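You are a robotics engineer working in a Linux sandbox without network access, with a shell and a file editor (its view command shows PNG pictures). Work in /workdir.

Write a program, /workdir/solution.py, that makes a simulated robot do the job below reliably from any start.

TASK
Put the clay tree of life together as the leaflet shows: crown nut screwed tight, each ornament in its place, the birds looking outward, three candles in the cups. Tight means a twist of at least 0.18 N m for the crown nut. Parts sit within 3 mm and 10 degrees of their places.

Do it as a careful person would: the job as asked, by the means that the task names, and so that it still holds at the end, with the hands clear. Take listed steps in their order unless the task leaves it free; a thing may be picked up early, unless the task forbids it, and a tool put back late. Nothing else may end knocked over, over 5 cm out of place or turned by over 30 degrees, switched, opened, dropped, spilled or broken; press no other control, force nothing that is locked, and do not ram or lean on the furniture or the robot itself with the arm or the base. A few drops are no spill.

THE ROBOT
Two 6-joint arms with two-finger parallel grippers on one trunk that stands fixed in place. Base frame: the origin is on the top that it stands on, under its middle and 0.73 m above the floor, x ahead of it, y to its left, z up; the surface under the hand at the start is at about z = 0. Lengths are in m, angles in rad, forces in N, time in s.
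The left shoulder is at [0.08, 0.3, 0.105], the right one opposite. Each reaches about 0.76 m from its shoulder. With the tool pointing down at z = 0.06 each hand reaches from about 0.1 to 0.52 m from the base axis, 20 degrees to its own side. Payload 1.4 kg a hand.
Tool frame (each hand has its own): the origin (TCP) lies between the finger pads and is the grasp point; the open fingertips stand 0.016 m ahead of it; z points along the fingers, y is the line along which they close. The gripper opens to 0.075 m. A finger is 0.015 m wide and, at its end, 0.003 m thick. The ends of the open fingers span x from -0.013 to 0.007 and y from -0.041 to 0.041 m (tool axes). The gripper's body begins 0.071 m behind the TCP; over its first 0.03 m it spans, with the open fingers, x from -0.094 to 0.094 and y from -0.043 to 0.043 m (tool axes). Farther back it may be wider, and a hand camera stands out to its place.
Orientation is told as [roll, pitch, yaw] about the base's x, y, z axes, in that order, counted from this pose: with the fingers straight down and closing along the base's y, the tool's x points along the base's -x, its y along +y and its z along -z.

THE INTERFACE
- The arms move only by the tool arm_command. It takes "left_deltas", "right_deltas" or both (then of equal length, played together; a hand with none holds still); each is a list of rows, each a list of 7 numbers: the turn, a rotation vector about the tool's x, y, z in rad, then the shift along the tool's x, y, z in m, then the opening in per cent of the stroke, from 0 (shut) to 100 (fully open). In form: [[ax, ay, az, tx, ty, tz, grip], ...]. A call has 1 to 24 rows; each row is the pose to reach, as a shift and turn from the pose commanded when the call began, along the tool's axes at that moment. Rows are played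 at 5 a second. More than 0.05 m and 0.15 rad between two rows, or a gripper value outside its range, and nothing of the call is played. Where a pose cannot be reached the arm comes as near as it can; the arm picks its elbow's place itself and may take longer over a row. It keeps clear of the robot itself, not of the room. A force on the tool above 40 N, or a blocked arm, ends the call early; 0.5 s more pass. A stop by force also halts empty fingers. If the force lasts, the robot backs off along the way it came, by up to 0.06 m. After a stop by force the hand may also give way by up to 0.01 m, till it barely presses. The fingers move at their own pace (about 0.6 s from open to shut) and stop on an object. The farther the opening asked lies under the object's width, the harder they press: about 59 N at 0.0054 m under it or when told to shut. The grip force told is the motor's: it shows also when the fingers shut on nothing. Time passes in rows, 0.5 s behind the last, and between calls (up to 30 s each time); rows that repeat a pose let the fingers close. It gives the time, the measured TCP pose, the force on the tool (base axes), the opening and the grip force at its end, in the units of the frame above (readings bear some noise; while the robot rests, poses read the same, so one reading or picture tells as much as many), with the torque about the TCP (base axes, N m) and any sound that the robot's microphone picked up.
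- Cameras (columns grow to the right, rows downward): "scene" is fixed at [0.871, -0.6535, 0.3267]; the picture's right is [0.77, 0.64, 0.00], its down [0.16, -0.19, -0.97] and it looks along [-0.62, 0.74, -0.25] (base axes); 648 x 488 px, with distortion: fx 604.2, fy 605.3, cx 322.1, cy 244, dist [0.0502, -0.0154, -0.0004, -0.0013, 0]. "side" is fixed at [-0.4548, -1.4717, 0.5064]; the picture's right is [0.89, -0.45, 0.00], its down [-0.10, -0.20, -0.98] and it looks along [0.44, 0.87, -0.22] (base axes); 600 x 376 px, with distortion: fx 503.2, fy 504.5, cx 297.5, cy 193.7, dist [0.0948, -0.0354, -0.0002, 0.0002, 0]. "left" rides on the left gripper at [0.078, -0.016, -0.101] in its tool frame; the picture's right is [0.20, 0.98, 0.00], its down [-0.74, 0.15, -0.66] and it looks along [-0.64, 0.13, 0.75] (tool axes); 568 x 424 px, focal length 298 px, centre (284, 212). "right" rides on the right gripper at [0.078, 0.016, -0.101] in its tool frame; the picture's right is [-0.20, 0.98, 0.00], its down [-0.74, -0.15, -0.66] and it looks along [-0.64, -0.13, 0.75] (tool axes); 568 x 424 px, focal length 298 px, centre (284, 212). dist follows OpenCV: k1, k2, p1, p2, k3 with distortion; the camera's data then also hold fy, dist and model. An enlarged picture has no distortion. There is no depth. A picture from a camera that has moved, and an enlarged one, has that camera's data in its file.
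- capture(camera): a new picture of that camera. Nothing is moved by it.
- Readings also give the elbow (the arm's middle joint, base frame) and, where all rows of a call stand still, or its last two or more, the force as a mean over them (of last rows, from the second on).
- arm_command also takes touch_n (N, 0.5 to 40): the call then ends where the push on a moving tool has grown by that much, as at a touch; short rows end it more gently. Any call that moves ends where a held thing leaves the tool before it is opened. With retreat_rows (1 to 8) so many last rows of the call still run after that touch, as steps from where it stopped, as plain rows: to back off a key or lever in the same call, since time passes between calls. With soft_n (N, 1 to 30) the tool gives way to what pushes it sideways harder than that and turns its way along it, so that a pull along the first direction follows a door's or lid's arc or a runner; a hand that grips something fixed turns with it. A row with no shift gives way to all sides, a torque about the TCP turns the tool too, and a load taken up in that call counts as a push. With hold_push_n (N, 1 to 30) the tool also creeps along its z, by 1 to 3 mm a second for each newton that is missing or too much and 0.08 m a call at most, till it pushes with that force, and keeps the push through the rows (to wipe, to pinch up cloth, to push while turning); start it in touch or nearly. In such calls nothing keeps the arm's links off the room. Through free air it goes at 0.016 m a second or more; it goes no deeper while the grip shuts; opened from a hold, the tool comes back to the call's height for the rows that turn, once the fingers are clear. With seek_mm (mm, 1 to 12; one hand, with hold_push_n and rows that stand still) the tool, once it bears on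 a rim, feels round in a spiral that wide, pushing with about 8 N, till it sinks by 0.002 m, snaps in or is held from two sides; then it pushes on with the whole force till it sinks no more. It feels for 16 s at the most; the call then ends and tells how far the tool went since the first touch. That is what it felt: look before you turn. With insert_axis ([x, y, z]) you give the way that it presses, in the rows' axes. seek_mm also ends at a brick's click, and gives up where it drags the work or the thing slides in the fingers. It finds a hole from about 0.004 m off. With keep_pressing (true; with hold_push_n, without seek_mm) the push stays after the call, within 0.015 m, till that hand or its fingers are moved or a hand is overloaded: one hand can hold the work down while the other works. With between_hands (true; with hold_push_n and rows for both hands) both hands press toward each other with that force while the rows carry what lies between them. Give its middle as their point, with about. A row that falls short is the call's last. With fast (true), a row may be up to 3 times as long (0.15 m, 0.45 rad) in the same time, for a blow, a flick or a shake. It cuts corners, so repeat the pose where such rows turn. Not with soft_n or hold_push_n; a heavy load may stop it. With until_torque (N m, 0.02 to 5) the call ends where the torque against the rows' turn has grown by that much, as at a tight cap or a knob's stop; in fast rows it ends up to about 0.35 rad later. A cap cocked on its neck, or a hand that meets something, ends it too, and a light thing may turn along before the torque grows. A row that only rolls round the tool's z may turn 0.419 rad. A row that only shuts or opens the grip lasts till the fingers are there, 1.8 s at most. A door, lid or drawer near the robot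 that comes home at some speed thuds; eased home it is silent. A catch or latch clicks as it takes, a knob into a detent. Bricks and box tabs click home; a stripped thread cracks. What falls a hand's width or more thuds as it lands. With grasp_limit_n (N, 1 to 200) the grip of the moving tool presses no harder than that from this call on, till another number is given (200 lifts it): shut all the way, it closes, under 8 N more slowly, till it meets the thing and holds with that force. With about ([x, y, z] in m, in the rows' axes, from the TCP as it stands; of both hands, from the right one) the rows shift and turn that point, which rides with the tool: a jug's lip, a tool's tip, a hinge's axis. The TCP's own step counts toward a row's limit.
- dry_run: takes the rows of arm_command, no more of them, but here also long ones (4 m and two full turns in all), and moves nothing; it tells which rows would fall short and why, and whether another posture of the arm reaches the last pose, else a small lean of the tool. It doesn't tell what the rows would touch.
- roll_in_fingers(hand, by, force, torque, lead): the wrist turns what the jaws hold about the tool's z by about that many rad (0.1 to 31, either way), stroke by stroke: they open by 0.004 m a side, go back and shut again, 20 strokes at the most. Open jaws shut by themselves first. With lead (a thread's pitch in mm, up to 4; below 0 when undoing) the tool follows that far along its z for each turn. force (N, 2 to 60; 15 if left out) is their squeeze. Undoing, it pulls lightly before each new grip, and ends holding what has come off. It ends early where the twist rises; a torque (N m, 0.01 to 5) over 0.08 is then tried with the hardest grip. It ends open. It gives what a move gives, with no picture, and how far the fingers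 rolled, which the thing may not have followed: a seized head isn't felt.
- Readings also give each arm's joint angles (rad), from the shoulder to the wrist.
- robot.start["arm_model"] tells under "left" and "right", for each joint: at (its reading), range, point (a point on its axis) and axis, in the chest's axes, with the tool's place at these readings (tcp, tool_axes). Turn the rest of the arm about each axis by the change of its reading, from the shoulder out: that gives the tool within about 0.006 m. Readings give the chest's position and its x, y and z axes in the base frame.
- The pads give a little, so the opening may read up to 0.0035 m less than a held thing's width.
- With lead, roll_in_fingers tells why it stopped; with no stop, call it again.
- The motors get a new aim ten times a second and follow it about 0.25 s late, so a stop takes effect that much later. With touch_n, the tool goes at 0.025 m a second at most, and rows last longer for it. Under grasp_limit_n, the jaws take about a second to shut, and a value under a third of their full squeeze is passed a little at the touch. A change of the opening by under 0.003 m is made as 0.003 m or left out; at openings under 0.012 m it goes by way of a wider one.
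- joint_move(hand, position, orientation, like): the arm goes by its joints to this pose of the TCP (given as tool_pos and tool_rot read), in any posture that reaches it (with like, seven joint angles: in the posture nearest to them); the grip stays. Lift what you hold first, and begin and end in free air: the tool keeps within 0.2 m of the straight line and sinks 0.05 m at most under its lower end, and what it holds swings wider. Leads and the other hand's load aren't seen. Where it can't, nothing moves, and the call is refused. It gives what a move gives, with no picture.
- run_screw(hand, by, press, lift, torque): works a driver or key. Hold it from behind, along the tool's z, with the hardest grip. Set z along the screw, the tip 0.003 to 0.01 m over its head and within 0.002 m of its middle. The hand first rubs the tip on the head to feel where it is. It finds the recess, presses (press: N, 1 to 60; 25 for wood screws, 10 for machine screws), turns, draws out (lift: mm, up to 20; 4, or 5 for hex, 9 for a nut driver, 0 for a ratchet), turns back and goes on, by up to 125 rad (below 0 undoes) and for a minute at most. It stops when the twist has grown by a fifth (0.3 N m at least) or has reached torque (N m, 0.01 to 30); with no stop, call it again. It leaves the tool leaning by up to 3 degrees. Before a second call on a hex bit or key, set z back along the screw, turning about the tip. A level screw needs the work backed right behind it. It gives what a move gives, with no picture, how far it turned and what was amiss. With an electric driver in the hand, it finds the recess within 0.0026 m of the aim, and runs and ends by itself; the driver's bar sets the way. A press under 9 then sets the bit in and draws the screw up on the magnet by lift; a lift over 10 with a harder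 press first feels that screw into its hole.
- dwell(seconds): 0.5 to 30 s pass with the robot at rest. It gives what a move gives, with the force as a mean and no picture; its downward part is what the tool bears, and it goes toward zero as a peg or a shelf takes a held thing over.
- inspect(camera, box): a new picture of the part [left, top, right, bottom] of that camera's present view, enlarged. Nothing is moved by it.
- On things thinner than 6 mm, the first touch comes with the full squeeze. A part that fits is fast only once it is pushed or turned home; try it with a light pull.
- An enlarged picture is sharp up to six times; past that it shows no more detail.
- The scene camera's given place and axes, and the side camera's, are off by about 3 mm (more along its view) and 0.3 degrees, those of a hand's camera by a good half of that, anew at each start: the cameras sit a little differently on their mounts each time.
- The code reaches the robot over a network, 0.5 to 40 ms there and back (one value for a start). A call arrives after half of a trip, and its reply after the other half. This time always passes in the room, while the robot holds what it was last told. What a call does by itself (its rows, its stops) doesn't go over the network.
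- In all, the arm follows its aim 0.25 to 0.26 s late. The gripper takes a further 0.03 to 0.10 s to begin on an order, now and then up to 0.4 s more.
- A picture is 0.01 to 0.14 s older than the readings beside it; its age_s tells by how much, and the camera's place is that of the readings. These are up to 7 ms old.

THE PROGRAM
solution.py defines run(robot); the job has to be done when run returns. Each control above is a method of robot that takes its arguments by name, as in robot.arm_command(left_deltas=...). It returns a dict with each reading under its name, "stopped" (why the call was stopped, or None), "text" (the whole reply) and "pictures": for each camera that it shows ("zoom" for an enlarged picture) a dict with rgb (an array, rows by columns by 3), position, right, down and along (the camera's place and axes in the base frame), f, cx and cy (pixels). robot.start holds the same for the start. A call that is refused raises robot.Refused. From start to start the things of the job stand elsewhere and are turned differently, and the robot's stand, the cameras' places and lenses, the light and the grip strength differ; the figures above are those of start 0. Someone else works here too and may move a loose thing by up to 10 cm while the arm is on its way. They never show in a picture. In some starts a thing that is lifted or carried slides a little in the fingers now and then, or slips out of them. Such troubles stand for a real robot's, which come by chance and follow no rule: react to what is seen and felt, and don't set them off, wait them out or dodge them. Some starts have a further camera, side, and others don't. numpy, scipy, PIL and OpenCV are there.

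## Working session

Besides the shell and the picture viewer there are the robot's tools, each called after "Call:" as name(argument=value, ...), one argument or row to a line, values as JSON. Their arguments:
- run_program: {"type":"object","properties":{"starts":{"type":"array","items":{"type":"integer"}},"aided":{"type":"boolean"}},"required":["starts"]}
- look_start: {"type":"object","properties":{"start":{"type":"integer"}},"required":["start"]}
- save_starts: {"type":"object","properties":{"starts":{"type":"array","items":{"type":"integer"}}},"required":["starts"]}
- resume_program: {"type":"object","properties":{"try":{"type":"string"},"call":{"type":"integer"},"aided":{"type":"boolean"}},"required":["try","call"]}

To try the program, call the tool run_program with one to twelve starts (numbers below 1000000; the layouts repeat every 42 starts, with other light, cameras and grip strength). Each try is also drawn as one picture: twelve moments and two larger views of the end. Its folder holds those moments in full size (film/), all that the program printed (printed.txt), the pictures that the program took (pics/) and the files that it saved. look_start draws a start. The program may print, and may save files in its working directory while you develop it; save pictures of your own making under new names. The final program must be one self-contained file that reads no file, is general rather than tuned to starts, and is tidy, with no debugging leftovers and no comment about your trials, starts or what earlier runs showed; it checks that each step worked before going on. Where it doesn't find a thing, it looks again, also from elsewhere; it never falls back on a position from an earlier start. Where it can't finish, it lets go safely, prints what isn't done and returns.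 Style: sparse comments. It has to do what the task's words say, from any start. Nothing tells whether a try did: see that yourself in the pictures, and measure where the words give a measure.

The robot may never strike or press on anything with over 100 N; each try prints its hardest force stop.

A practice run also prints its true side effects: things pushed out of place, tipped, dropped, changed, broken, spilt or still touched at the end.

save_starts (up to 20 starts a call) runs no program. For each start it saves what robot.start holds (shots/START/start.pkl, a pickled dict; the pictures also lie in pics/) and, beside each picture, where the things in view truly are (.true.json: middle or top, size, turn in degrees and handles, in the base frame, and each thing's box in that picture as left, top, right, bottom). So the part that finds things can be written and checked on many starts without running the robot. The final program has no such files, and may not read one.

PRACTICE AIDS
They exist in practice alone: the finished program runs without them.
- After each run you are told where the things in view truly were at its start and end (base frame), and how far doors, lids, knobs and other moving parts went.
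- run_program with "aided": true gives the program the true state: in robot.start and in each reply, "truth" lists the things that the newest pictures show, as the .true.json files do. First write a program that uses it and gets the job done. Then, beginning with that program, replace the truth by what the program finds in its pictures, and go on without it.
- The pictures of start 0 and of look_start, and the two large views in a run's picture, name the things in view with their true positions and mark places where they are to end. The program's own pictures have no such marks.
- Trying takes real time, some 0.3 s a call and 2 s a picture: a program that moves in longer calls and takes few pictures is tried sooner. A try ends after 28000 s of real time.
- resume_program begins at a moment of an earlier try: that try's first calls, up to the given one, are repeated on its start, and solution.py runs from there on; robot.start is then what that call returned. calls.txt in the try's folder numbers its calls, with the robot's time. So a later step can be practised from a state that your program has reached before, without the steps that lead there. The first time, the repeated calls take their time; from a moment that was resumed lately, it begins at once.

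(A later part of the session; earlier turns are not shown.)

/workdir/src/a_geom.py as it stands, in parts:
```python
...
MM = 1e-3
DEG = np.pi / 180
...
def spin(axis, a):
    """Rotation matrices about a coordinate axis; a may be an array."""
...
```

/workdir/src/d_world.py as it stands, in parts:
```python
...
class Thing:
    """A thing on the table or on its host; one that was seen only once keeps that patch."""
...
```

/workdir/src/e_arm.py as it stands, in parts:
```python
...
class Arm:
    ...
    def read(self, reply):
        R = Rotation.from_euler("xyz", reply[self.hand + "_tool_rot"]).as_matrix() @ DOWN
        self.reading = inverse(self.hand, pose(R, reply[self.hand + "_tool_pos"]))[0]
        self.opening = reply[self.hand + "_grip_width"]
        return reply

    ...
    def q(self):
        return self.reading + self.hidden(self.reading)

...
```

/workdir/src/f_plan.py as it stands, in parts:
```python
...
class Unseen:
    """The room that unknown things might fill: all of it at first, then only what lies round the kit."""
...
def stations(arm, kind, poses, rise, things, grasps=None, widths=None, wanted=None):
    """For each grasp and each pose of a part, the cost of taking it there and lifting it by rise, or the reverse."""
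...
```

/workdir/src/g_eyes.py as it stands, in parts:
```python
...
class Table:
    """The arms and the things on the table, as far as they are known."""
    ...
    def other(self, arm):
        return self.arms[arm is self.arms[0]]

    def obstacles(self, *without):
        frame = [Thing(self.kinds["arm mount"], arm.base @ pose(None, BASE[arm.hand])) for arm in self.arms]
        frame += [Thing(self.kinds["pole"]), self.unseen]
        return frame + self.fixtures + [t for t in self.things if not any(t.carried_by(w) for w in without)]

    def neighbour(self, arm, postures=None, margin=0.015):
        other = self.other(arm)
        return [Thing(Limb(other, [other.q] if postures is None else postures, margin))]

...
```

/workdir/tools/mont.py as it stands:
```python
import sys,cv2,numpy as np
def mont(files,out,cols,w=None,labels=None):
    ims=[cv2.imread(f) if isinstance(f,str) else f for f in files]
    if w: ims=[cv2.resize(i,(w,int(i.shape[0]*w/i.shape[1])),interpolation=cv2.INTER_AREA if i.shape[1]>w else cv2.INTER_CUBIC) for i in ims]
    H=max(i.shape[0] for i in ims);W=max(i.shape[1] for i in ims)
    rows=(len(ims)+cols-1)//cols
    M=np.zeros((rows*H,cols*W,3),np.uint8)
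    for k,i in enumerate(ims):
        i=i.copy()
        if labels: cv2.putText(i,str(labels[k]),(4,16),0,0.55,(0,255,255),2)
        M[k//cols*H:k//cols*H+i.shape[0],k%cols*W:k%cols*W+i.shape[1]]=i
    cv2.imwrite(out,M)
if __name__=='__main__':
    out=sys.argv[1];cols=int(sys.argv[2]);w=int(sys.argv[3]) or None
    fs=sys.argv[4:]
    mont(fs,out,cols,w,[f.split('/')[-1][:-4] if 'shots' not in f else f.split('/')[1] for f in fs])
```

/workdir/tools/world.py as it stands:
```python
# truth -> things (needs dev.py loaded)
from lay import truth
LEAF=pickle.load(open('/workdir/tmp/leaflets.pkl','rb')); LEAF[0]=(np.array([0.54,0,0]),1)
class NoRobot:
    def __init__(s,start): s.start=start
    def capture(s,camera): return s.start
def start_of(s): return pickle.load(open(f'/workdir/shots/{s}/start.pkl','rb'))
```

```bash
cd /workdir && cat tmp/xlib.py tmp/x2.py
```

```text
def setup(robot, leaf):
    robot = Counted(robot)
    job = Table(robot)
    _fit = job.fit
    def fit(arm, views, thing, *a, **k):
        f = _fit(arm, views, thing, *a, **k)
        if not QUIET: print('     fit', thing.kind.name, round(f.score, 2), f.count, gap(thing.pose, f.pose) * 1e3)
        return f
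    job.fit = fit
    job.steps = {p.name: p for p in leaflet_steps(job.kinds)}
    if STATE:
        st = load_state(job, STATE)
        for t, s in zip(job.things, st['things']):
            if s[4]: t.place = job.steps[s[4]]; t.place.part = t
    else:
        for a in job.arms: a.jump(a.home)
        TT = truth_things(job.kinds, robot.start['truth'])
        job.foot = next(t for t in TT if t.kind.name == 'foot'); job.things.append(job.foot)
        F0 = job.foot.pose
        for i, a in enumerate(job.arms):
            print(job.learn(a, i == 0), job.foot.pose[:3, 3] * 1e3, heading(job.foot.pose) / DEG); print(a.flaws.reshape(4, 6) * 1e3)
        for t in TT:
            if t is not job.foot: t.pose = job.foot.pose @ inv(F0) @ t.pose
        job.things = TT + [Thing(job.kinds['leaflet'], pose(None, [*leaf, 0]), True)]
        for a in job.arms: job.park(a)
        job.foot.place = job.steps['foot']; job.foot.place.part = job.foot
        save_state(job, 'learned')
    return job
QUIET = False
def tinfo(job, name):
    return [(t['centre'], t['yaw'], t['tilt']) for t in job.robot.last.get('truth', []) if NAMES[t['name']] == name]
def choose(job, place, arms=None, only=None):
    best = (np.inf,)
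    for thing in [t for t in job.things if t.kind is place.kind and t.host is None]:
        k = thing.kind
        for arm in arms or job.arms:
            obs = job.obstacles(thing) + job.neighbour(arm, [job.other(arm).home])
            a = stations(arm, k, thing.pose @ k.copies, 0.025, obs); b = stations(arm, k, place.pose @ k.copies, place.rise, obs)
            c = a.min(1) + b.min(1) + k.awkward; g = np.argmin(c)
            if c[g] < best[0]: best = (c[g], arm, thing, g, k.copies[np.argmin(a[g])], k.copies[np.argmin(b[g])])
    print(place.name, 'cost', round(best[0], 2), *([best[1].hand, best[3], 'tilt', round(angle(best[2].kind.grasps[best[3]][:3, 2], -EZ) / DEG)] if len(best) > 1 else []))
    return best[1:]
def take(job, arm, thing, g, copy):
    kind = thing.kind; grasp = copy @ kind.grasps[g]
    arm.grip = kind.widths[g] + SLACK
    job.travel(arm, arm.solve(thing.pose @ grasp @ pose(None, -BACK * EZ))[0])
    view = arm.look(apply(thing.pose, kind.points), 0.015)
    f = job.fit(arm, [view], thing, information([0.01, 0.01, 0.1], [0.008, 0.008, 0.0015]), (12, 8, 5, 3, 2, 1)); draw(view, [(kind.shape, f.pose)], 'pick ' + kind.name, arm.fingers())
    job.move(thing, f.pose); goal = thing.pose @ grasp
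    arm.line(goal); print('   at grasp', gap(goal, arm.tool) * 1e3); arm.settle(goal, 0.0012)
    arm.jaws(0, kind.squeeze); print('   closed', arm.opening, kind.widths[g], gap(goal, arm.tool) * 1e3, arm.reply[arm.hand + '_gripper_force'], job.robot.t)
    held = inv(arm.tool) @ thing.pose; held[1, 3] -= apply(held, apply(grasp, np.zeros(3)))[1]
    goal = shifted(arm.tool, 0.025 * EZ); arm.line(goal); print('   lifted', gap(goal, arm.tool) * 1e3, arm.opening, arm.reply[arm.hand + '_ft_force'], arm.bias * 1e3)
    job.move(thing, arm.tool @ held)
def post(job, arm, thing, place, postures):
    """The other arm goes to where it sees the mouth from the side."""
    eye = job.other(arm); mouth = apply(place.pose, (place.depth + 0.002) * EZ)
    own = mouth - (arm.forward(postures[0]) @ arm.lens)[:3, 3]
    Q, rays = job.viewpoints(eye, mouth, 0.17, 0.45, [thing], (8, 40), postures, 6000)
    cross = np.abs(np.cross(unit(rays * [1, 1, 0]), unit(own * [1, 1, 0]))[:, 2])
    far = np.linalg.norm((eye.forward(Q) @ eye.lens)[:, :3, 3] - mouth, axis=1)
    cost = -4 * np.minimum(cross, 0.9) + 3 * far - 2 * rays[:, 2] + 0.3 * np.linalg.norm((Q - eye.q) * JOINT_EFFORT, axis=1)
    k = np.argmin(cost); print('   post', len(Q), 'cross', round(cross[k], 2), 'far', round(far[k], 2), 'elev', round(np.arcsin(-rays[k, 2]) / DEG))
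    eye.grip = STROKE; job.travel(eye, Q[k], may_clear=False)
def watch(job, arm, thing, place, copy, held, name):
    job.move(thing, arm.tool @ held); host = place.on.part; goal = place.pose @ copy
    near = apply(thing.pose, thing.kind.points); near = near[np.linalg.norm(near[:, :2] - goal[:2, 3], axis=1) < 0.07]
    pts = np.vstack([near, apply(shifted(place.pose, (place.depth - 0.025) * EZ), [[.02, .02, 0], [-.02, -.02, 0], [.02, -.02, 0], [-.02, .02, 0]])])
    views = [a.look(pts, 0.01) for a in (arm, job.other(arm))]
    for view in views:
        h = job.fit(arm, [view], host, information([0.005, 0.005, 0.01], 0.002), (6, 4, 2, 1, 0.6))
        view.pose = host.pose @ inv(h.pose) @ view.pose
    f = job.fit(arm, views, thing, information([0.05, 0.1, 0.05], 0.003, arm.tool[:3, :3]), (6, 4, 2, 1, 0.6)); job.move(thing, f.pose)
    for view in views: draw(view, [(thing.kind.shape, f.pose), (host.kind.shape, host.pose)], name + ' ' + thing.kind.name, arm.fingers())
    print('  ', name, 'part-goal', gap(goal, thing.pose) * 1e3, 'F', arm.reply[arm.hand + '_ft_force'], 'w', arm.opening, 't', job.robot.t)
    return inv(arm.tool) @ thing.pose, goal
def put(job, arm, thing, place, copy, release=True, stages=(0.005, 0.02)):
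    held = inv(arm.tool) @ thing.pose; goal = place.pose @ copy
    job.travel(arm, arm.solve(shifted(goal, place.rise * EZ) @ inv(held))[0], thing)
    arm.line(shifted(goal, (place.depth + 0.007) * EZ) @ inv(held), 0.3, held[:3, 3])
    post(job, arm, thing, place, [arm.q, arm.solve(goal @ inv(held))[0]])
    held, goal = watch(job, arm, thing, place, copy, held, 'high')
    for k in range(4):
        if thing.kind.round: goal = pose(swing(thing.pose[:3, 2], goal[:3, 2]) @ thing.pose[:3, :3], goal[:3, 3]); copy = inv(place.pose) @ goal
        T = shifted(goal, (place.depth + 0.003) * EZ) @ inv(held); arm.line(T, 0.3, held[:3, 3]); print('   ctl', gap(T @ held, arm.tool @ held) * 1e3)
        held, goal = watch(job, arm, thing, place, copy, held, 'hover')
        if norm(gap(goal, thing.pose)[3:5]) < 0.0007: break
    for z in sorted({max(place.depth - d, 0) for d in stages} | {-0.001}, reverse=True):
        T = shifted(goal, z * EZ) @ inv(held); arm.line(T, 0.25, held[:3, 3], free=False); e = gap(T @ held, arm.tool @ held); print('   down', round(z * 1e3), e * 1e3, arm.reply['stopped'])
        watch(job, arm, thing, place, copy, held, 'down')
        if e[5] > 0.006: print('STALL'); return False
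    if release: let_go(job, arm, thing, place, copy)
    return True
def let_go(job, arm, thing, place, copy):
    arm.jaws(arm.opening + SLACK); arm.line(arm.tool @ pose(None, -BACK * EZ))
    job.move(thing, place.pose @ copy); thing.host, thing.place, place.part = place.on.part, place, thing
    if 'bough' in thing.kind.name: thing.pose = place.pose
    view = arm.look(apply(thing.pose, thing.kind.points), 0.02)
    f = job.fit(arm, [view], thing, information(0.05, 0.003)); draw(view, [(thing.kind.shape, f.pose)], 'left ' + thing.kind.name, arm.fingers())
    arm.jaws(arm.grip); print('   truth', tinfo(job, thing.kind.name), 'foot', tinfo(job, 'foot'), 't', job.robot.t)
    save_state(job, place.name)
def do(job, name, **kw):
    place = job.steps[name]; arm, thing, g, c, d = choose(job, place)
    take(job, arm, thing, g, c); d = d @ inv(c); return put(job, arm, thing, place, d, **kw), arm, thing, d
QUIET = True
def rot(T, a, c): return nudged(T, np.r_[0, 0, a, 0, 0, 0], c)
def span(job, arm, T, c, thing):
    A = np.arange(-40, 41) * 5 * DEG
    Q, room = arm.solve(np.array([rot(T, a, c) for a in A]))
    ok = (room > 0.05) & (clearance(arm, Q, 0.045, job.obstacles(thing) + job.neighbour(arm)) > 0.004)
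    lo = hi = 40
    while lo > 0 and ok[lo - 1]: lo -= 1
    while hi < 80 and ok[hi + 1]: hi += 1
    return A[lo], A[hi]
def rep(job, arm, tag):
    r = arm.reply; h = arm.hand
    print('  ', tag, 'F', r[h + '_ft_force'], 'T', r[h + '_wrist_torque'], 'z', round(arm.tool[2, 3] * 1e3, 1), r['stopped'], [l for l in r['text'].split('\n') if 'sound' in l or 'hear' in l])
def run(robot):
    job = setup(robot, (0.53, 0.04))
    place = job.steps['crown nut']; thing = next(t for t in job.things if t.kind.name == 'crown nut')
    c = place.pose[:3, 3]; thing.pose = pose(None, [c[0], c[1], 0.138])
    for t in job.things:
        if t.host: t.pose = t.place.pose
    arm = min(job.arms, key=lambda a: norm(a.tool[:3, 3] - thing.centre))
    T0 = arm.tool; T0[2, 3] = 0.163
    held = inv(T0) @ thing.pose; print(held[:3, 3] * 1e3)
    lo, hi = span(job, arm, T0, c, thing); print('span', lo / DEG, hi / DEG)
    for n in (18, 26, 40):
        arm.line(rot(T0, hi - 20 * DEG, c), 1.0, held[:3, 3])
        arm.jaws(0, n); rep(job, arm, 'shut %d' % n); print(arm.reply['left_gripper_force'])
        for a in hi - 20 * DEG - np.arange(1, 8) * 4 * DEG:
            T = rot(T0, a, c); arm.line(T, 0.5, held[:3, 3], free=False); r = arm.reply
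            print(round(a / DEG), gap(T @ held, arm.tool @ held)[2:] * 1e3, r[arm.hand + '_wrist_torque'], r['stopped'], tinfo(job, 'crown nut')[0][1], tinfo(job, 'short bough')[0][1], tinfo(job, 'foot')[0][1], r.get('sound', ''))
        arm.jaws(0.045); save_state(job, 'stroke'); print('open', tinfo(job, 'crown nut')[0][1], tinfo(job, 'short bough')[0][1], tinfo(job, 'foot')[0][1])
        if abs(tinfo(job, 'foot')[0][1] + 89) > 20: break
```

```bash
cd /workdir; cat tools/lay.py; ls runs | tail -20
```

```text
import json,glob,pickle,numpy as np
def truth(s):
    T={}
    for f in glob.glob(f'/workdir/shots/{s}/pics/*.true.json'):
        for t in json.load(open(f))['things']:
            T[(t['name'],tuple(t['centre']))]=t
    return [T[k] for k in sorted(T)]
if __name__=='__main__':
  for s in range(42):
    T=truth(s)
    f=[t for t in T if t['name']=='tree foot'][0]
    b=[t for t in T if t['name']=='long bough'][0]
    odd=[(t['name'],t['centre'],t['tilt']) for t in T if (t['name']=='clay bird')!=(t['tilt']!=0) or (t['name']=='clay bird' and t['tilt']!=90) or t['foot_top_z'][0]>0.002]
    print(s,'foot',f['centre'][:2],f['yaw'],'LB',b['centre'][:2],b['yaw'],odd, set(tuple(t['size']) for t in T if t['name'] in('tree foot','long bough')))
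008_start8
009_start12
010_start12
011_start8
012_start35
013_start35
014_start35
015_start35
016_start35
017_start35
018_start35
019_start35
020_start35
021_start35
022_start24
022_start38
022_start9
023_start21
023_start24
023_start33
```

View /workdir/start0/pics/000_scene.png

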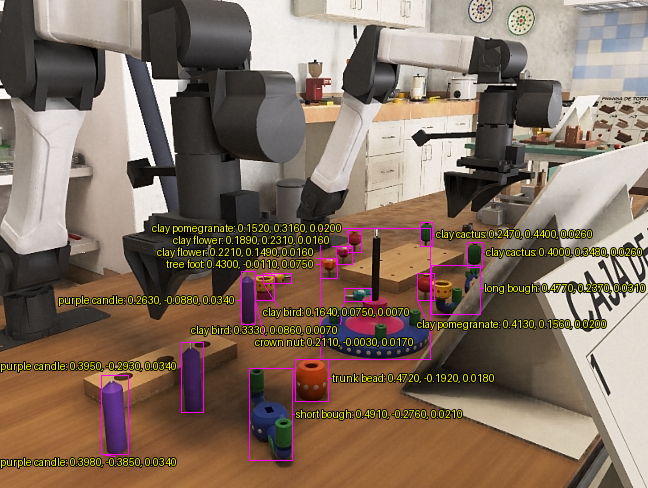

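```bash
cd /workdir && for r in 018 019 020 021; do echo "== $r"; tail -n 32 runs/${r}_start35/printed.txt | cut -c1-210; done
```

```text
== 018
span 0.0 0.0
   shut F [-0.4, 0.9, -0.8] T [-0.03, 0.01, 0.04] z 200.2 None []
Traceback (most recent call last):
  File "solution.py", line 1326, in run
    T = shifted(rot(T0, a, c), (dz - 0.001) * EZ); arm.line(T, 1.0, held[:3, 3], free=False); rep(job, arm, str(gap(T @ held, arm.tool @ held) * 1e3))
                                                                                                                ~~~^^^^^^^^^^^^^^^^^^^^^^^^^^^
  File "solution.py", line 88, in gap
    return np.r_[turn_of(B[:3, :3] @ A[:3, :3].T), B[:3, 3] - A[:3, 3]]
                 ~~~~~~~^^^^^^^^^^^^^^^^^^^^^^^^^
  File "solution.py", line 39, in turn_of
    return Rotation.from_matrix(R).as_rotvec()
           ~~~~~~~~~~~~~~~~~~~~^^^
  File "scipy/spatial/transform/_rotation.pyx", line 1143, in scipy.spatial.transform._rotation.Rotation.from_matrix
ValueError: Non-positive determinant (left-handed or null coordinate frame) in rotation matrix 0: [[ 1.9e+32 -1.7e+31 -7.0e+24]
 [-1.8e+31  1.6e+30  6.6e+23]
 [-1.8e+29  1.7e+28  6.7e+21]].
== 019
   shut F [-1.4, 1.4, -0.1] T [0.0, -0.01, -0.02] z 164.7 None []
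   [ 2.1 -3.6 19.   1.   1.1  1.2] F [-1.0, 0.4, 2.3] T [-0.02, 0.05, 0.08] z 164.2 None []
   [ 4.3 -4.6 17.2  1.  -0.3  1. ] F [-2.6, -0.1, 0.6] T [0.06, 0.03, 0.05] z 164.0 None []
6 138.4 [([0.307, 0.025, 0.158], 15.0, 0)] 91.0 [([0.307, 0.025, 0.075], -89.0, 0)] 405.2
   shut F [-1.2, 1.2, -0.2] T [-0.11, -0.03, -0.02] z 163.5 None []
   [-1.9 -9.5 18.6  1.8  0.3  0.9] F [0.1, -1.3, 4.2] T [0.04, 0.07, 0.07] z 163.3 None []
   [ 0.5 -3.1 16.6  1.1 -0.8  0.6] F [-1.4, 0.1, 0.4] T [0.09, 0.02, 0.06] z 162.9 None []
7 137.5 [([0.307, 0.025, 0.157], -130.0, 0)] 91.0 [([0.307, 0.025, 0.075], -89.0, 0)] 420.5
   shut F [0.9, -1.0, 5.2] T [0.03, 0.01, -0.03] z 162.8 None []
   [-0.4 -8.2 18.6  1.9  0.   0.7] F [0.7, -2.0, 2.8] T [0.05, -0.02, 0.06] z 162.2 None []
   [-2.  -3.3 13.3  1.  -0.7  0.3] F [-1.6, 1.5, -1.5] T [0.05, 0.05, 0.04] z 161.7 None []
8 137.2 [([0.307, 0.025, 0.157], 86.0, 0)] 91.0 [([0.307, 0.025, 0.075], -89.0, 0)] 435.9
   shut F [1.6, -2.2, 4.6] T [0.07, 0.08, -0.02] z 163.0 None []
   [-3.2 -2.  20.2  1.2  0.6  1.1] F [-1.0, 0.4, 0.1] T [-0.08, 0.04, 0.04] z 162.2 None []
   [ 0.8 -6.4 15.7  1.6 -0.1  0.4] F [-1.6, 0.7, 1.8] T [-0.03, -0.02, 0.0] z 161.6 None []
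9 136.6 [([0.307, 0.025, 0.157], -53.0, 0)] 91.0 [([0.307, 0.025, 0.075], -89.0, 0)] 451.4
   shut F [0.9, -1.0, 1.3] T [-0.02, 0.0, -0.03] z 160.5 None []
   [ 1.7 -6.6 23.7  1.3  0.7 -0.5] F [-0.3, 1.9, -2.6] T [-0.07, 0.04, 0.06] z 160.1 None []
   [ 9.9 -1.4 13.7  1.3 -0.  -0.6] F [-1.6, 0.0, -4.1] T [0.01, 0.03, 0.05] z 160.0 None []
10 135.9 [([0.307, 0.025, 0.156], 161.0, 0)] 91.0 [([0.307, 0.025, 0.075], -89.0, 0)] 466.9
   shut F [1.4, -0.7, 4.9] T [0.01, 0.04, 0.01] z 161.5 None []
   [-1.4 -4.1 20.3  1.3  1.   1.2] F [-0.5, 1.0, 1.6] T [-0.01, -0.01, 0.08] z 161.1 None []
   [ 2.3 -9.5 14.4  1.3  0.2  0.9] F [1.1, -1.1, 0.3] T [0.06, 0.07, 0.03] z 160.9 None []
11 135.2 [([0.307, 0.025, 0.156], 16.0, 0)] 90.0 [([0.307, 0.025, 0.075], -89.0, 0)] 482.4
   shut F [0.5, -1.8, 2.8] T [-0.01, 0.04, -0.04] z 160.3 None []
   [ 3.6 -2.2 19.   0.4  2.3  0.7] F [0.4, -0.6, 3.8] T [-0.02, 0.06, 0.09] z 159.9 None []
   [ 5.6 -6.2 16.4  2.   1.3  0. ] F [-1.2, 0.8, 0.5] T [0.07, 0.08, 0.08] z 159.2 None []
12 134.6 [([0.307, 0.025, 0.155], -129.0, 0)] 90.0 [([0.307, 0.025, 0.075], -89.0, 0)] 498.0
   shut F [1.9, -2.8, 5.4] T [0.0, 0.03, -0.06] z 160.2 None []
   [ -3.3 -10.5  14.6   1.6   0.5   0.5] F [-0.1, 1.2, 1.4] T [-0.05, 0.05, 0.08] z 159.0 None []
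   [-0.3 -4.4 13.3  1.4 -0.1 -0.1] F [-0.2, 0.4, -0.7] T [0.0, 0.01, 0.08] z 158.5 None []
13 148.0 [([0.307, 0.025, 0.155], 90.0, 0)] 90.0 [([0.307, 0.025, 0.075], -89.0, 0)] 513.9
== 020
25 [27.9  1.8  6.4 -1.3] [0.02, -0.01, 0.14] None 59.0 90.0 -90.0 
5 [26.1  3.5  3.5 -1.6] [0.01, 0.03, 0.17] None 59.0 90.0 -90.0 
   shut F [-0.3, 2.7, 0.3] T [-0.07, -0.04, -0.02] z 161.8 None []
125 [28.7  1.3  2.  -0.8] [0.02, -0.01, 0.16] None 58.0 90.0 -90.0 
105 [37.6  2.4  0.8 -0.9] [0.0, 0.01, 0.22] None 58.0 90.0 -90.0 
85 [20.7  1.6  1.6 -0.6] [0.0, 0.0, 0.08] None 58.0 90.0 -90.0 
65 [31.5  1.1  0.9 -0.2] [-0.06, 0.02, 0.15] None 58.0 90.0 -90.0 
45 [28.4  2.5 -1.  -0.2] [-0.01, 0.02, 0.16] None 58.0 90.0 -90.0 
25 [20.   2.3 -0.2 -0.4] [0.0, 0.03, 0.09] None 58.0 90.0 -90.0 
5 [24.   2.   0.1 -0.1] [0.03, 0.02, 0.16] None 58.0 90.0 -90.0 
time_s: 576.6
left_tool_pos: [0.3036, 0.0279, 0.1641]
left_tool_rot: [-0.009, -0.41, -2.037]
left_ft_force: [-0.2, -0.4, 0.7]
left_mean force: [-0.26, 0.06, -0.12]
left_wrist_torque: [0.02, 0.01, 0.02]
left_grip_width: 0.0445
left_gripper_force: 0.0
left_joint angles: [0.771, 0.314, 0.0, 1.292, 1.414, 1.178, -1.243]
left_elbow: [0.1327, 0.2288, 0.3561]
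right_tool_pos: [0.2593, -0.0959, 0.2037]
right_tool_rot: [0.141, -0.983, 1.11]
right_ft_force: [0.4, 0.6, 0.7]
right_mean force: [0.11, 0.12, 0.07]
right_wrist_torque: [0.01, 0.01, -0.02]
right_grip_width: 0.075
right_gripper_force: 0.1
right_joint angles: [0.499, -0.508, 0.0, 2.136, 0.689, 0.944, -0.403]
right_elbow: [-0.035, -0.352, 0.3362]
left joints allow a turn about the tool's z of: [0.698, -3.491]
chest position: [0.0, -0.0, 0.1052]
chest axes: [[1.0, 0.0, 0.0], [0.0, 1.0, 0.0], [0.0, 0.0, 1.0]]
== 021
[ 5.   1.  24.7]
span -5.0 140.0
   shut 18 F [0.7, -0.2, 1.7] T [-0.08, 0.03, 0.0] z 163.6 None []
15.7
116 [25.9  1.4  0.9  0.2] [0.01, 0.01, 0.14] None 58.0 90.0 -90.0 
112 [25.6  0.9  0.9  0.2] [-0.01, 0.0, 0.12] None 58.0 90.0 -90.0 
108 [19.3  1.5  1.2 -0.1] [-0.02, 0.04, 0.12] None 58.0 90.0 -90.0 
104 [16.4  2.3  0.7  0. ] [0.01, 0.01, 0.04] None 58.0 90.0 -90.0 
100 [30.9  3.   0.5  0.1] [0.03, -0.03, 0.17] None 58.0 90.0 -90.0 
96 [38.2  2.4 -0.3  0. ] [-0.03, -0.03, 0.27] None 57.0 90.0 -90.0 
92 [37.3  2.  -0.3 -0.2] [-0.03, -0.03, 0.28] None 57.0 90.0 -90.0 
open 56.0 90.0 -90.0
   shut 26 F [-1.3, 2.0, 1.0] T [-0.11, -0.02, 0.02] z 162.2 None []
21.8
116 [35.5  0.9  0.3 -0.5] [-0.01, -0.04, 0.27] None 56.0 90.0 -90.0 
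112 [33.9  1.   0.2 -0.8] [0.01, 0.02, 0.22] None 56.0 90.0 -90.0 
108 [29.3  1.2  0.7 -0.6] [-0.01, -0.02, 0.12] None 56.0 90.0 -90.0 
104 [20.4  1.8  0.4 -0.6] [-0.04, 0.02, 0.09] None 56.0 90.0 -90.0 
100 [29.1  2.4  0.6 -0.3] [0.09, -0.04, 0.17] None 56.0 90.0 -90.0 
96 [43.9  2.2 -0.2 -0.2] [0.0, -0.03, 0.3] None 55.0 90.0 -90.0 
92 [49.7  2.5 -0.9 -0.5] [0.03, -0.04, 0.37] None 53.0 89.0 -90.0 
open 53.0 89.0 -90.0
   shut 40 F [-1.5, 3.0, 0.1] T [-0.32, -0.02, 0.01] z 162.4 None []
36.5
116 [36.5  0.   0.8 -0.1] [-0.07, 0.01, 0.24] None 51.0 88.0 -91.0 
112 [44.5 -0.3  1.1 -0.1] [0.11, -0.05, 0.42] None 48.0 86.0 -93.0 
108 [50.7  0.2 -0.6 -0.2] [-0.06, -0.01, 0.41] None 44.0 83.0 -96.0 
104 [49.5  0.6 -1.1 -0.1] [-0.07, 0.07, 0.39] None 41.0 80.0 -99.0 
100 [50.5  1.3 -0.8 -0.4] [0.03, -0.01, 0.39] None 37.0 78.0 -101.0 
96 [43.2  1.4 -1.1 -0.7] [-0.01, -0.03, 0.32] None 34.0 76.0 -104.0 
92 [47.9  1.  -1.5 -0.4] [-0.16, 0.1, 0.35] None 32.0 73.0 -107.0 
open 32.0 73.0 -107.0
```

```bash
cd /workdir && cat > src/h_hands.py <<'EOF'


# ---------------------------------------------------------------- taking and placing

class Place:
    """Where a part is to sit, on the table or in its host's frame, and how deep it goes in or on."""

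    def __init__(self, name, kind, seat, on=None, depth=0.0):
        self.name, self.kind, self.seat, self.on, self.depth = name, kind, seat, on, depth
        self.rise = max(depth + 0.012, 0.025)
        self.part, self.fast = None, False

    @property
    def pose(self):
        return self.seat if self.on is None else (self.on.part or self.on).pose @ self.seat

    def ways(self):
        """The poses in which the part may be brought, and what each costs. A bird can be turned once it sits."""
        if self.on is None or len(self.kind.copies) > 1:
            return self.pose @ self.kind.copies, 0.0
        yaws = np.radians(np.arange(-180, 180, 15))
        return self.pose @ pose(spin(2, yaws)), 0.6 * (yaws != 0) + 0.1 * np.abs(yaws)


def leaflet_steps(kinds):
    """The leaflet's steps (mm). The foot's -y is its front and its -x the left."""
    def step(name, kind, host, at, depth, yaw=0.0):
        steps.append(Place(name, kinds[kind], pose(spin(2, yaw), np.array(at) * MM), host, depth * MM))
        return steps[-1]

    steps = []
    base = step("foot", "foot", None, (0, 0, 0), 0)
    sides = (("left", -1), ("right", 1))
    for kind, row, y in (("pomegranate", "front", -41), ("cactus", "back", 41)):
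        for side, s in sides:
            step(f"{row} {side} {kind}", kind, base, (36 * s, y, 21.6), 15.3)
    long = step("long bough", "long bough", base, (0, 0, 50.5), 98.5)
    for kind, (side, s) in zip(("pink flower", "orange flower"), sides):
        step(kind, kind, long, (90 * s, 0, 18.5), 15.3)
    step("bead", "bead", base, (0, 0, 76.3), 72.7)
    short = step("short bough", "short bough", base, (0, 0, 112.2), 36.8)
    crown = step("crown nut", "crown nut", base, (0, 0, 144), 5)
    for kind, (side, s) in zip(("teal bird", "yellow bird"), sides):
        step(kind, kind, short, (52 * s, 0, 26.5), 15, np.pi * (s < 0))
    step("top candle", "candle", crown, (0, 0, 18), 16)
    for side, s in sides:
        step(f"{side} candle", "candle", long, (135 * s, 0, 38), 16)
    return steps
EOF
cat > tmp/w1.py <<'EOF'
import os,time
os.environ['OMP_NUM_THREADS']=os.environ['OPENBLAS_NUM_THREADS']='1'
exec(open('/workdir/tools/dev.py').read()); exec(open('/workdir/tools/world.py').read())
job=Table(NoRobot(start_of(0))); K=job.kinds; steps=leaflet_steps(K)
job.unseen=Thing(Unseen(0.0,np.array([[-2,-2],[2,-2],[2,2],[-2,2.]])))
job.fixtures=[Thing(K['leaflet'],pose(None,[0.53,0,0]))]
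def work(x,y,yaw):
    steps[0].seat=pose(spin(2,yaw*DEG),[x,y,0]); out=[]
    for i,p in enumerate(steps[1:],1):
        job.things=[Thing(q.kind,q.pose) for q in steps[:i]]; k=p.kind; row=[]
        W,c=p.ways()
        if k.round: keep=np.abs(k.grasps[:,2,2])>0.6; keep&=np.arange(len(keep))%2==0
        elif 'bird' in k.name: keep=k.widths<0.01
        else: keep=np.ones(len(k.grasps),bool)
        for a in job.arms:
            s=stations(a,k,W,p.rise,job.obstacles()+job.neighbour(a,[job.other(a).home]),wanted=keep)+c+k.awkward[:,None]
            row.append(s.min())
        out.append(row)
    return np.array(out)
import sys
print([p.name[:6] for p in steps[1:]])
t=time.time()
for x,y,yaw in eval(sys.argv[1]):
    o=work(x,y,yaw); b=o.min(1); w=o.max(1)
    print(x,y,yaw,'best max %.1f sum %.1f'%(b.max(),b.sum()),steps[1+b.argmax()].name,'| one-armed',(w>3).sum(),' '.join(('L' if r[0]<3 else '-')+('R' if r[1]<3 else '-') for r in o),flush=True)
print(time.time()-t)
EOF
(python tmp/w1.py "[(x,y,-90) for x in (.2,.25,.3,.35,.4,.43) for y in (0,-.08,-.16,-.24,-.34)]" > tmp/w1a.txt &
python tmp/w1.py "[(x,y,a) for x in (.22,.3,.38) for y in (0,-.12) for a in (-180,-150,-120,-60,-30)]" > tmp/w1b.txt; wait); cat tmp/w1a.txt tmp/w1b.txt
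```

```text
['front ', 'front ', 'back l', 'back r', 'long b', 'pink f', 'orange', 'bead', 'short ', 'crown ', 'teal b', 'yellow', 'top ca', 'left c', 'right ']
0.2 0 -90 best max 1.9 sum 11.0 yellow bird | one-armed 0 LR LR LR LR LR LR LR LR LR LR LR LR LR LR LR
0.2 -0.08 -90 best max 2.2 sum 11.2 yellow bird | one-armed 0 LR LR LR LR LR LR LR LR LR LR LR LR LR LR LR
0.2 -0.16 -90 best max 2.3 sum 12.0 yellow bird | one-armed 3 LR -R LR LR LR LR LR LR LR LR LR L- LR LR -R
0.2 -0.24 -90 best max 2.3 sum 14.1 yellow bird | one-armed 8 LR -R LR -R L- LR -R LR L- LR L- L- LR LR -R
0.2 -0.34 -90 best max inf sum inf short bough | one-armed 12 -R -R LR -R L- LR -R -R -- -R L- -- -- LR -R
0.25 0 -90 best max 1.9 sum 11.0 yellow bird | one-armed 0 LR LR LR LR LR LR LR LR LR LR LR LR LR LR LR
0.25 -0.08 -90 best max 1.9 sum 11.1 yellow bird | one-armed 0 LR LR LR LR LR LR LR LR LR LR LR LR LR LR LR
0.25 -0.16 -90 best max 1.9 sum 11.6 yellow bird | one-armed 3 LR -R LR -R LR LR LR LR LR LR LR LR LR LR -R
0.25 -0.24 -90 best max 2.2 sum 12.9 yellow bird | one-armed 6 LR -R LR -R LR LR -R LR L- LR LR L- LR LR -R
0.25 -0.34 -90 best max inf sum inf short bough | one-armed 11 LR -R LR -R L- LR -R -R -- -R L- -R -R LR -R
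0.3 0 -90 best max 1.9 sum 11.2 yellow bird | one-armed 0 LR LR LR LR LR LR LR LR LR LR LR LR LR LR LR
0.3 -0.08 -90 best max 1.9 sum 11.2 yellow bird | one-armed 1 LR LR LR -R LR LR LR LR LR LR LR LR LR LR LR
0.3 -0.16 -90 best max 1.9 sum 11.5 yellow bird | one-armed 3 LR LR LR -R LR LR -R LR LR LR LR LR LR LR -R
0.3 -0.24 -90 best max 2.2 sum 12.9 yellow bird | one-armed 5 LR -R LR -R LR LR -R LR LR LR LR LR -R LR -R
0.3 -0.34 -90 best max inf sum inf long bough | one-armed 11 LR -R -R -R -- LR -R -R -- -R LR -R -R LR -R
0.35 0 -90 best max 1.8 sum 11.7 yellow bird | one-armed 0 LR LR LR LR LR LR LR LR LR LR LR LR LR LR LR
0.35 -0.08 -90 best max 1.8 sum 11.5 yellow bird | one-armed 1 LR LR LR -R LR LR LR LR LR LR LR LR LR LR LR
0.35 -0.16 -90 best max 1.9 sum 11.8 yellow bird | one-armed 3 LR LR LR -R LR LR -R LR LR LR LR LR LR LR -R
0.35 -0.24 -90 best max 2.0 sum 13.5 yellow bird | one-armed 9 LR -R LR -R L- LR -R -R -R -R LR LR -R LR -R
0.35 -0.34 -90 best max inf sum inf long bough | one-armed 11 LR -R -R -R -- LR -R -R -- -R LR -R -R LR -R
0.4 0 -90 best max 1.8 sum 12.5 yellow bird | one-armed 2 LR LR L- -R LR LR LR LR LR LR LR LR LR LR LR
0.4 -0.08 -90 best max 1.8 sum 12.1 teal bird | one-armed 2 LR LR LR -R LR LR LR LR LR LR LR LR LR LR -R
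0.4 -0.16 -90 best max 1.8 sum 12.9 yellow bird | one-armed 4 LR LR LR -R L- LR -R LR LR LR LR LR LR LR -R
0.4 -0.24 -90 best max inf sum inf short bough | one-armed 9 LR -R LR -R L- LR -R -R -- -R LR LR -R LR -R
0.4 -0.34 -90 best max inf sum inf long bough | one-armed 13 -R -R -R -R -- -R -R -R -- -R LR -R -R LR -R
0.43 0 -90 best max 1.8 sum 13.4 yellow bird | one-armed 2 LR LR L- -R LR LR LR LR LR LR LR LR LR LR LR
0.43 -0.08 -90 best max 1.8 sum 13.5 yellow bird | one-armed 3 LR LR LR -R LR LR -R LR LR LR LR LR LR LR -R
0.43 -0.16 -90 best max 1.9 sum 14.4 yellow bird | one-armed 6 LR LR LR -R L- LR -R LR -R LR LR LR -R LR -R
0.43 -0.24 -90 best max inf sum inf long bough | one-armed 10 LR -R -R -R -- LR -R -R -- -R LR LR -R LR -R
0.43 -0.34 -90 best max inf sum inf long bough | one-armed 13 -R -R -R -R -- -R -R -R -- -R LR -R -R LR -R
14.171621799468994
['front ', 'front ', 'back l', 'back r', 'long b', 'pink f', 'orange', 'bead', 'short ', 'crown ', 'teal b', 'yellow', 'top ca', 'left c', 'right ']
0.22 0 -180 best max 2.0 sum 13.4 long bough | one-armed 0 LR LR LR LR LR LR LR LR LR LR LR LR LR LR LR
0.22 0 -150 best max 1.9 sum 11.0 yellow bird | one-armed 2 LR LR LR LR -R LR LR LR -R LR LR LR LR LR LR
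0.22 0 -120 best max 1.9 sum 10.7 yellow bird | one-armed 0 LR LR LR LR LR LR LR LR LR LR LR LR LR LR LR
0.22 0 -60 best max 1.9 sum 10.7 teal bird | one-armed 0 LR LR LR LR LR LR LR LR LR LR LR LR LR LR LR
0.22 0 -30 best max 1.9 sum 11.0 teal bird | one-armed 2 LR LR LR LR L- LR LR LR L- LR LR LR LR LR LR
0.22 -0.12 -180 best max 1.9 sum 11.3 teal bird | one-armed 1 LR LR LR LR -R LR LR LR LR LR LR LR LR LR LR
0.22 -0.12 -150 best max 1.9 sum 11.3 yellow bird | one-armed 3 LR LR LR LR -R LR LR LR -R LR LR L- LR LR LR
0.22 -0.12 -120 best max 1.9 sum 11.3 yellow bird | one-armed 2 LR LR LR -R LR LR LR LR LR LR LR L- LR LR LR
0.22 -0.12 -60 best max 2.0 sum 11.4 yellow bird | one-armed 1 LR LR LR LR LR LR LR LR LR LR LR LR LR LR -R
0.22 -0.12 -30 best max 2.5 sum 13.0 long bough | one-armed 3 LR -R LR LR -R LR LR LR L- LR LR LR LR LR LR
0.3 0 -180 best max 1.9 sum 11.9 teal bird | one-armed 0 LR LR LR LR LR LR LR LR LR LR LR LR LR LR LR
0.3 0 -150 best max 1.9 sum 11.1 teal bird | one-armed 2 LR LR LR LR -R LR LR LR -R LR LR LR LR LR LR
0.3 0 -120 best max 1.9 sum 10.9 yellow bird | one-armed 1 LR LR LR LR -R LR LR LR LR LR LR LR LR LR LR
0.3 0 -60 best max 1.9 sum 11.0 teal bird | one-armed 1 LR LR LR LR L- LR LR LR LR LR LR LR LR LR LR
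0.3 0 -30 best max 1.9 sum 11.1 yellow bird | one-armed 2 LR LR LR LR L- LR LR LR L- LR LR LR LR LR LR
0.3 -0.12 -180 best max 1.9 sum 11.3 teal bird | one-armed 1 LR LR -R LR LR LR LR LR LR LR LR LR LR LR LR
0.3 -0.12 -150 best max 1.8 sum 10.9 yellow bird | one-armed 2 LR LR LR LR -R LR LR LR -R LR LR LR LR LR LR
0.3 -0.12 -120 best max 1.9 sum 11.0 yellow bird | one-armed 1 LR LR LR -R LR LR LR LR LR LR LR LR LR LR LR
0.3 -0.12 -60 best max 2.0 sum 11.4 yellow bird | one-armed 3 LR LR LR LR L- LR LR LR L- LR LR LR LR LR -R
0.3 -0.12 -30 best max 1.9 sum 11.6 yellow bird | one-armed 2 LR -R LR LR LR LR LR LR LR LR LR LR LR LR -R
0.38 0 -180 best max 1.8 sum 13.2 teal bird | one-armed 0 LR LR LR LR LR LR LR LR LR LR LR LR LR LR LR
0.38 0 -150 best max 1.9 sum 12.5 teal bird | one-armed 2 LR LR LR LR -R LR LR LR LR LR LR LR LR L- LR
0.38 0 -120 best max 1.9 sum 12.2 yellow bird | one-armed 3 LR LR LR LR -R LR LR LR -R LR LR LR LR L- LR
0.38 0 -60 best max 1.9 sum 12.2 teal bird | one-armed 3 LR LR LR LR L- LR LR LR L- LR LR LR LR LR -R
0.38 0 -30 best max 1.9 sum 12.5 yellow bird | one-armed 2 LR LR LR LR L- LR LR LR LR LR LR LR LR LR -R
0.38 -0.12 -180 best max 1.9 sum 12.3 teal bird | one-armed 1 LR LR -R LR LR LR LR LR LR LR LR LR LR LR LR
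0.38 -0.12 -150 best max 1.9 sum 11.6 teal bird | one-armed 4 LR LR -R LR -R LR LR -R -R LR LR LR LR LR LR
0.38 -0.12 -120 best max 1.9 sum 11.4 yellow bird | one-armed 3 LR LR LR -R -R LR LR LR -R LR LR LR LR LR LR
0.38 -0.12 -60 best max 1.9 sum 12.1 yellow bird | one-armed 4 LR LR LR LR L- LR -R LR L- LR LR LR LR LR -R
0.38 -0.12 -30 best max 1.9 sum 12.3 yellow bird | one-armed 3 LR -R LR LR LR LR -R LR LR LR LR LR LR LR -R
15.177086114883423
```

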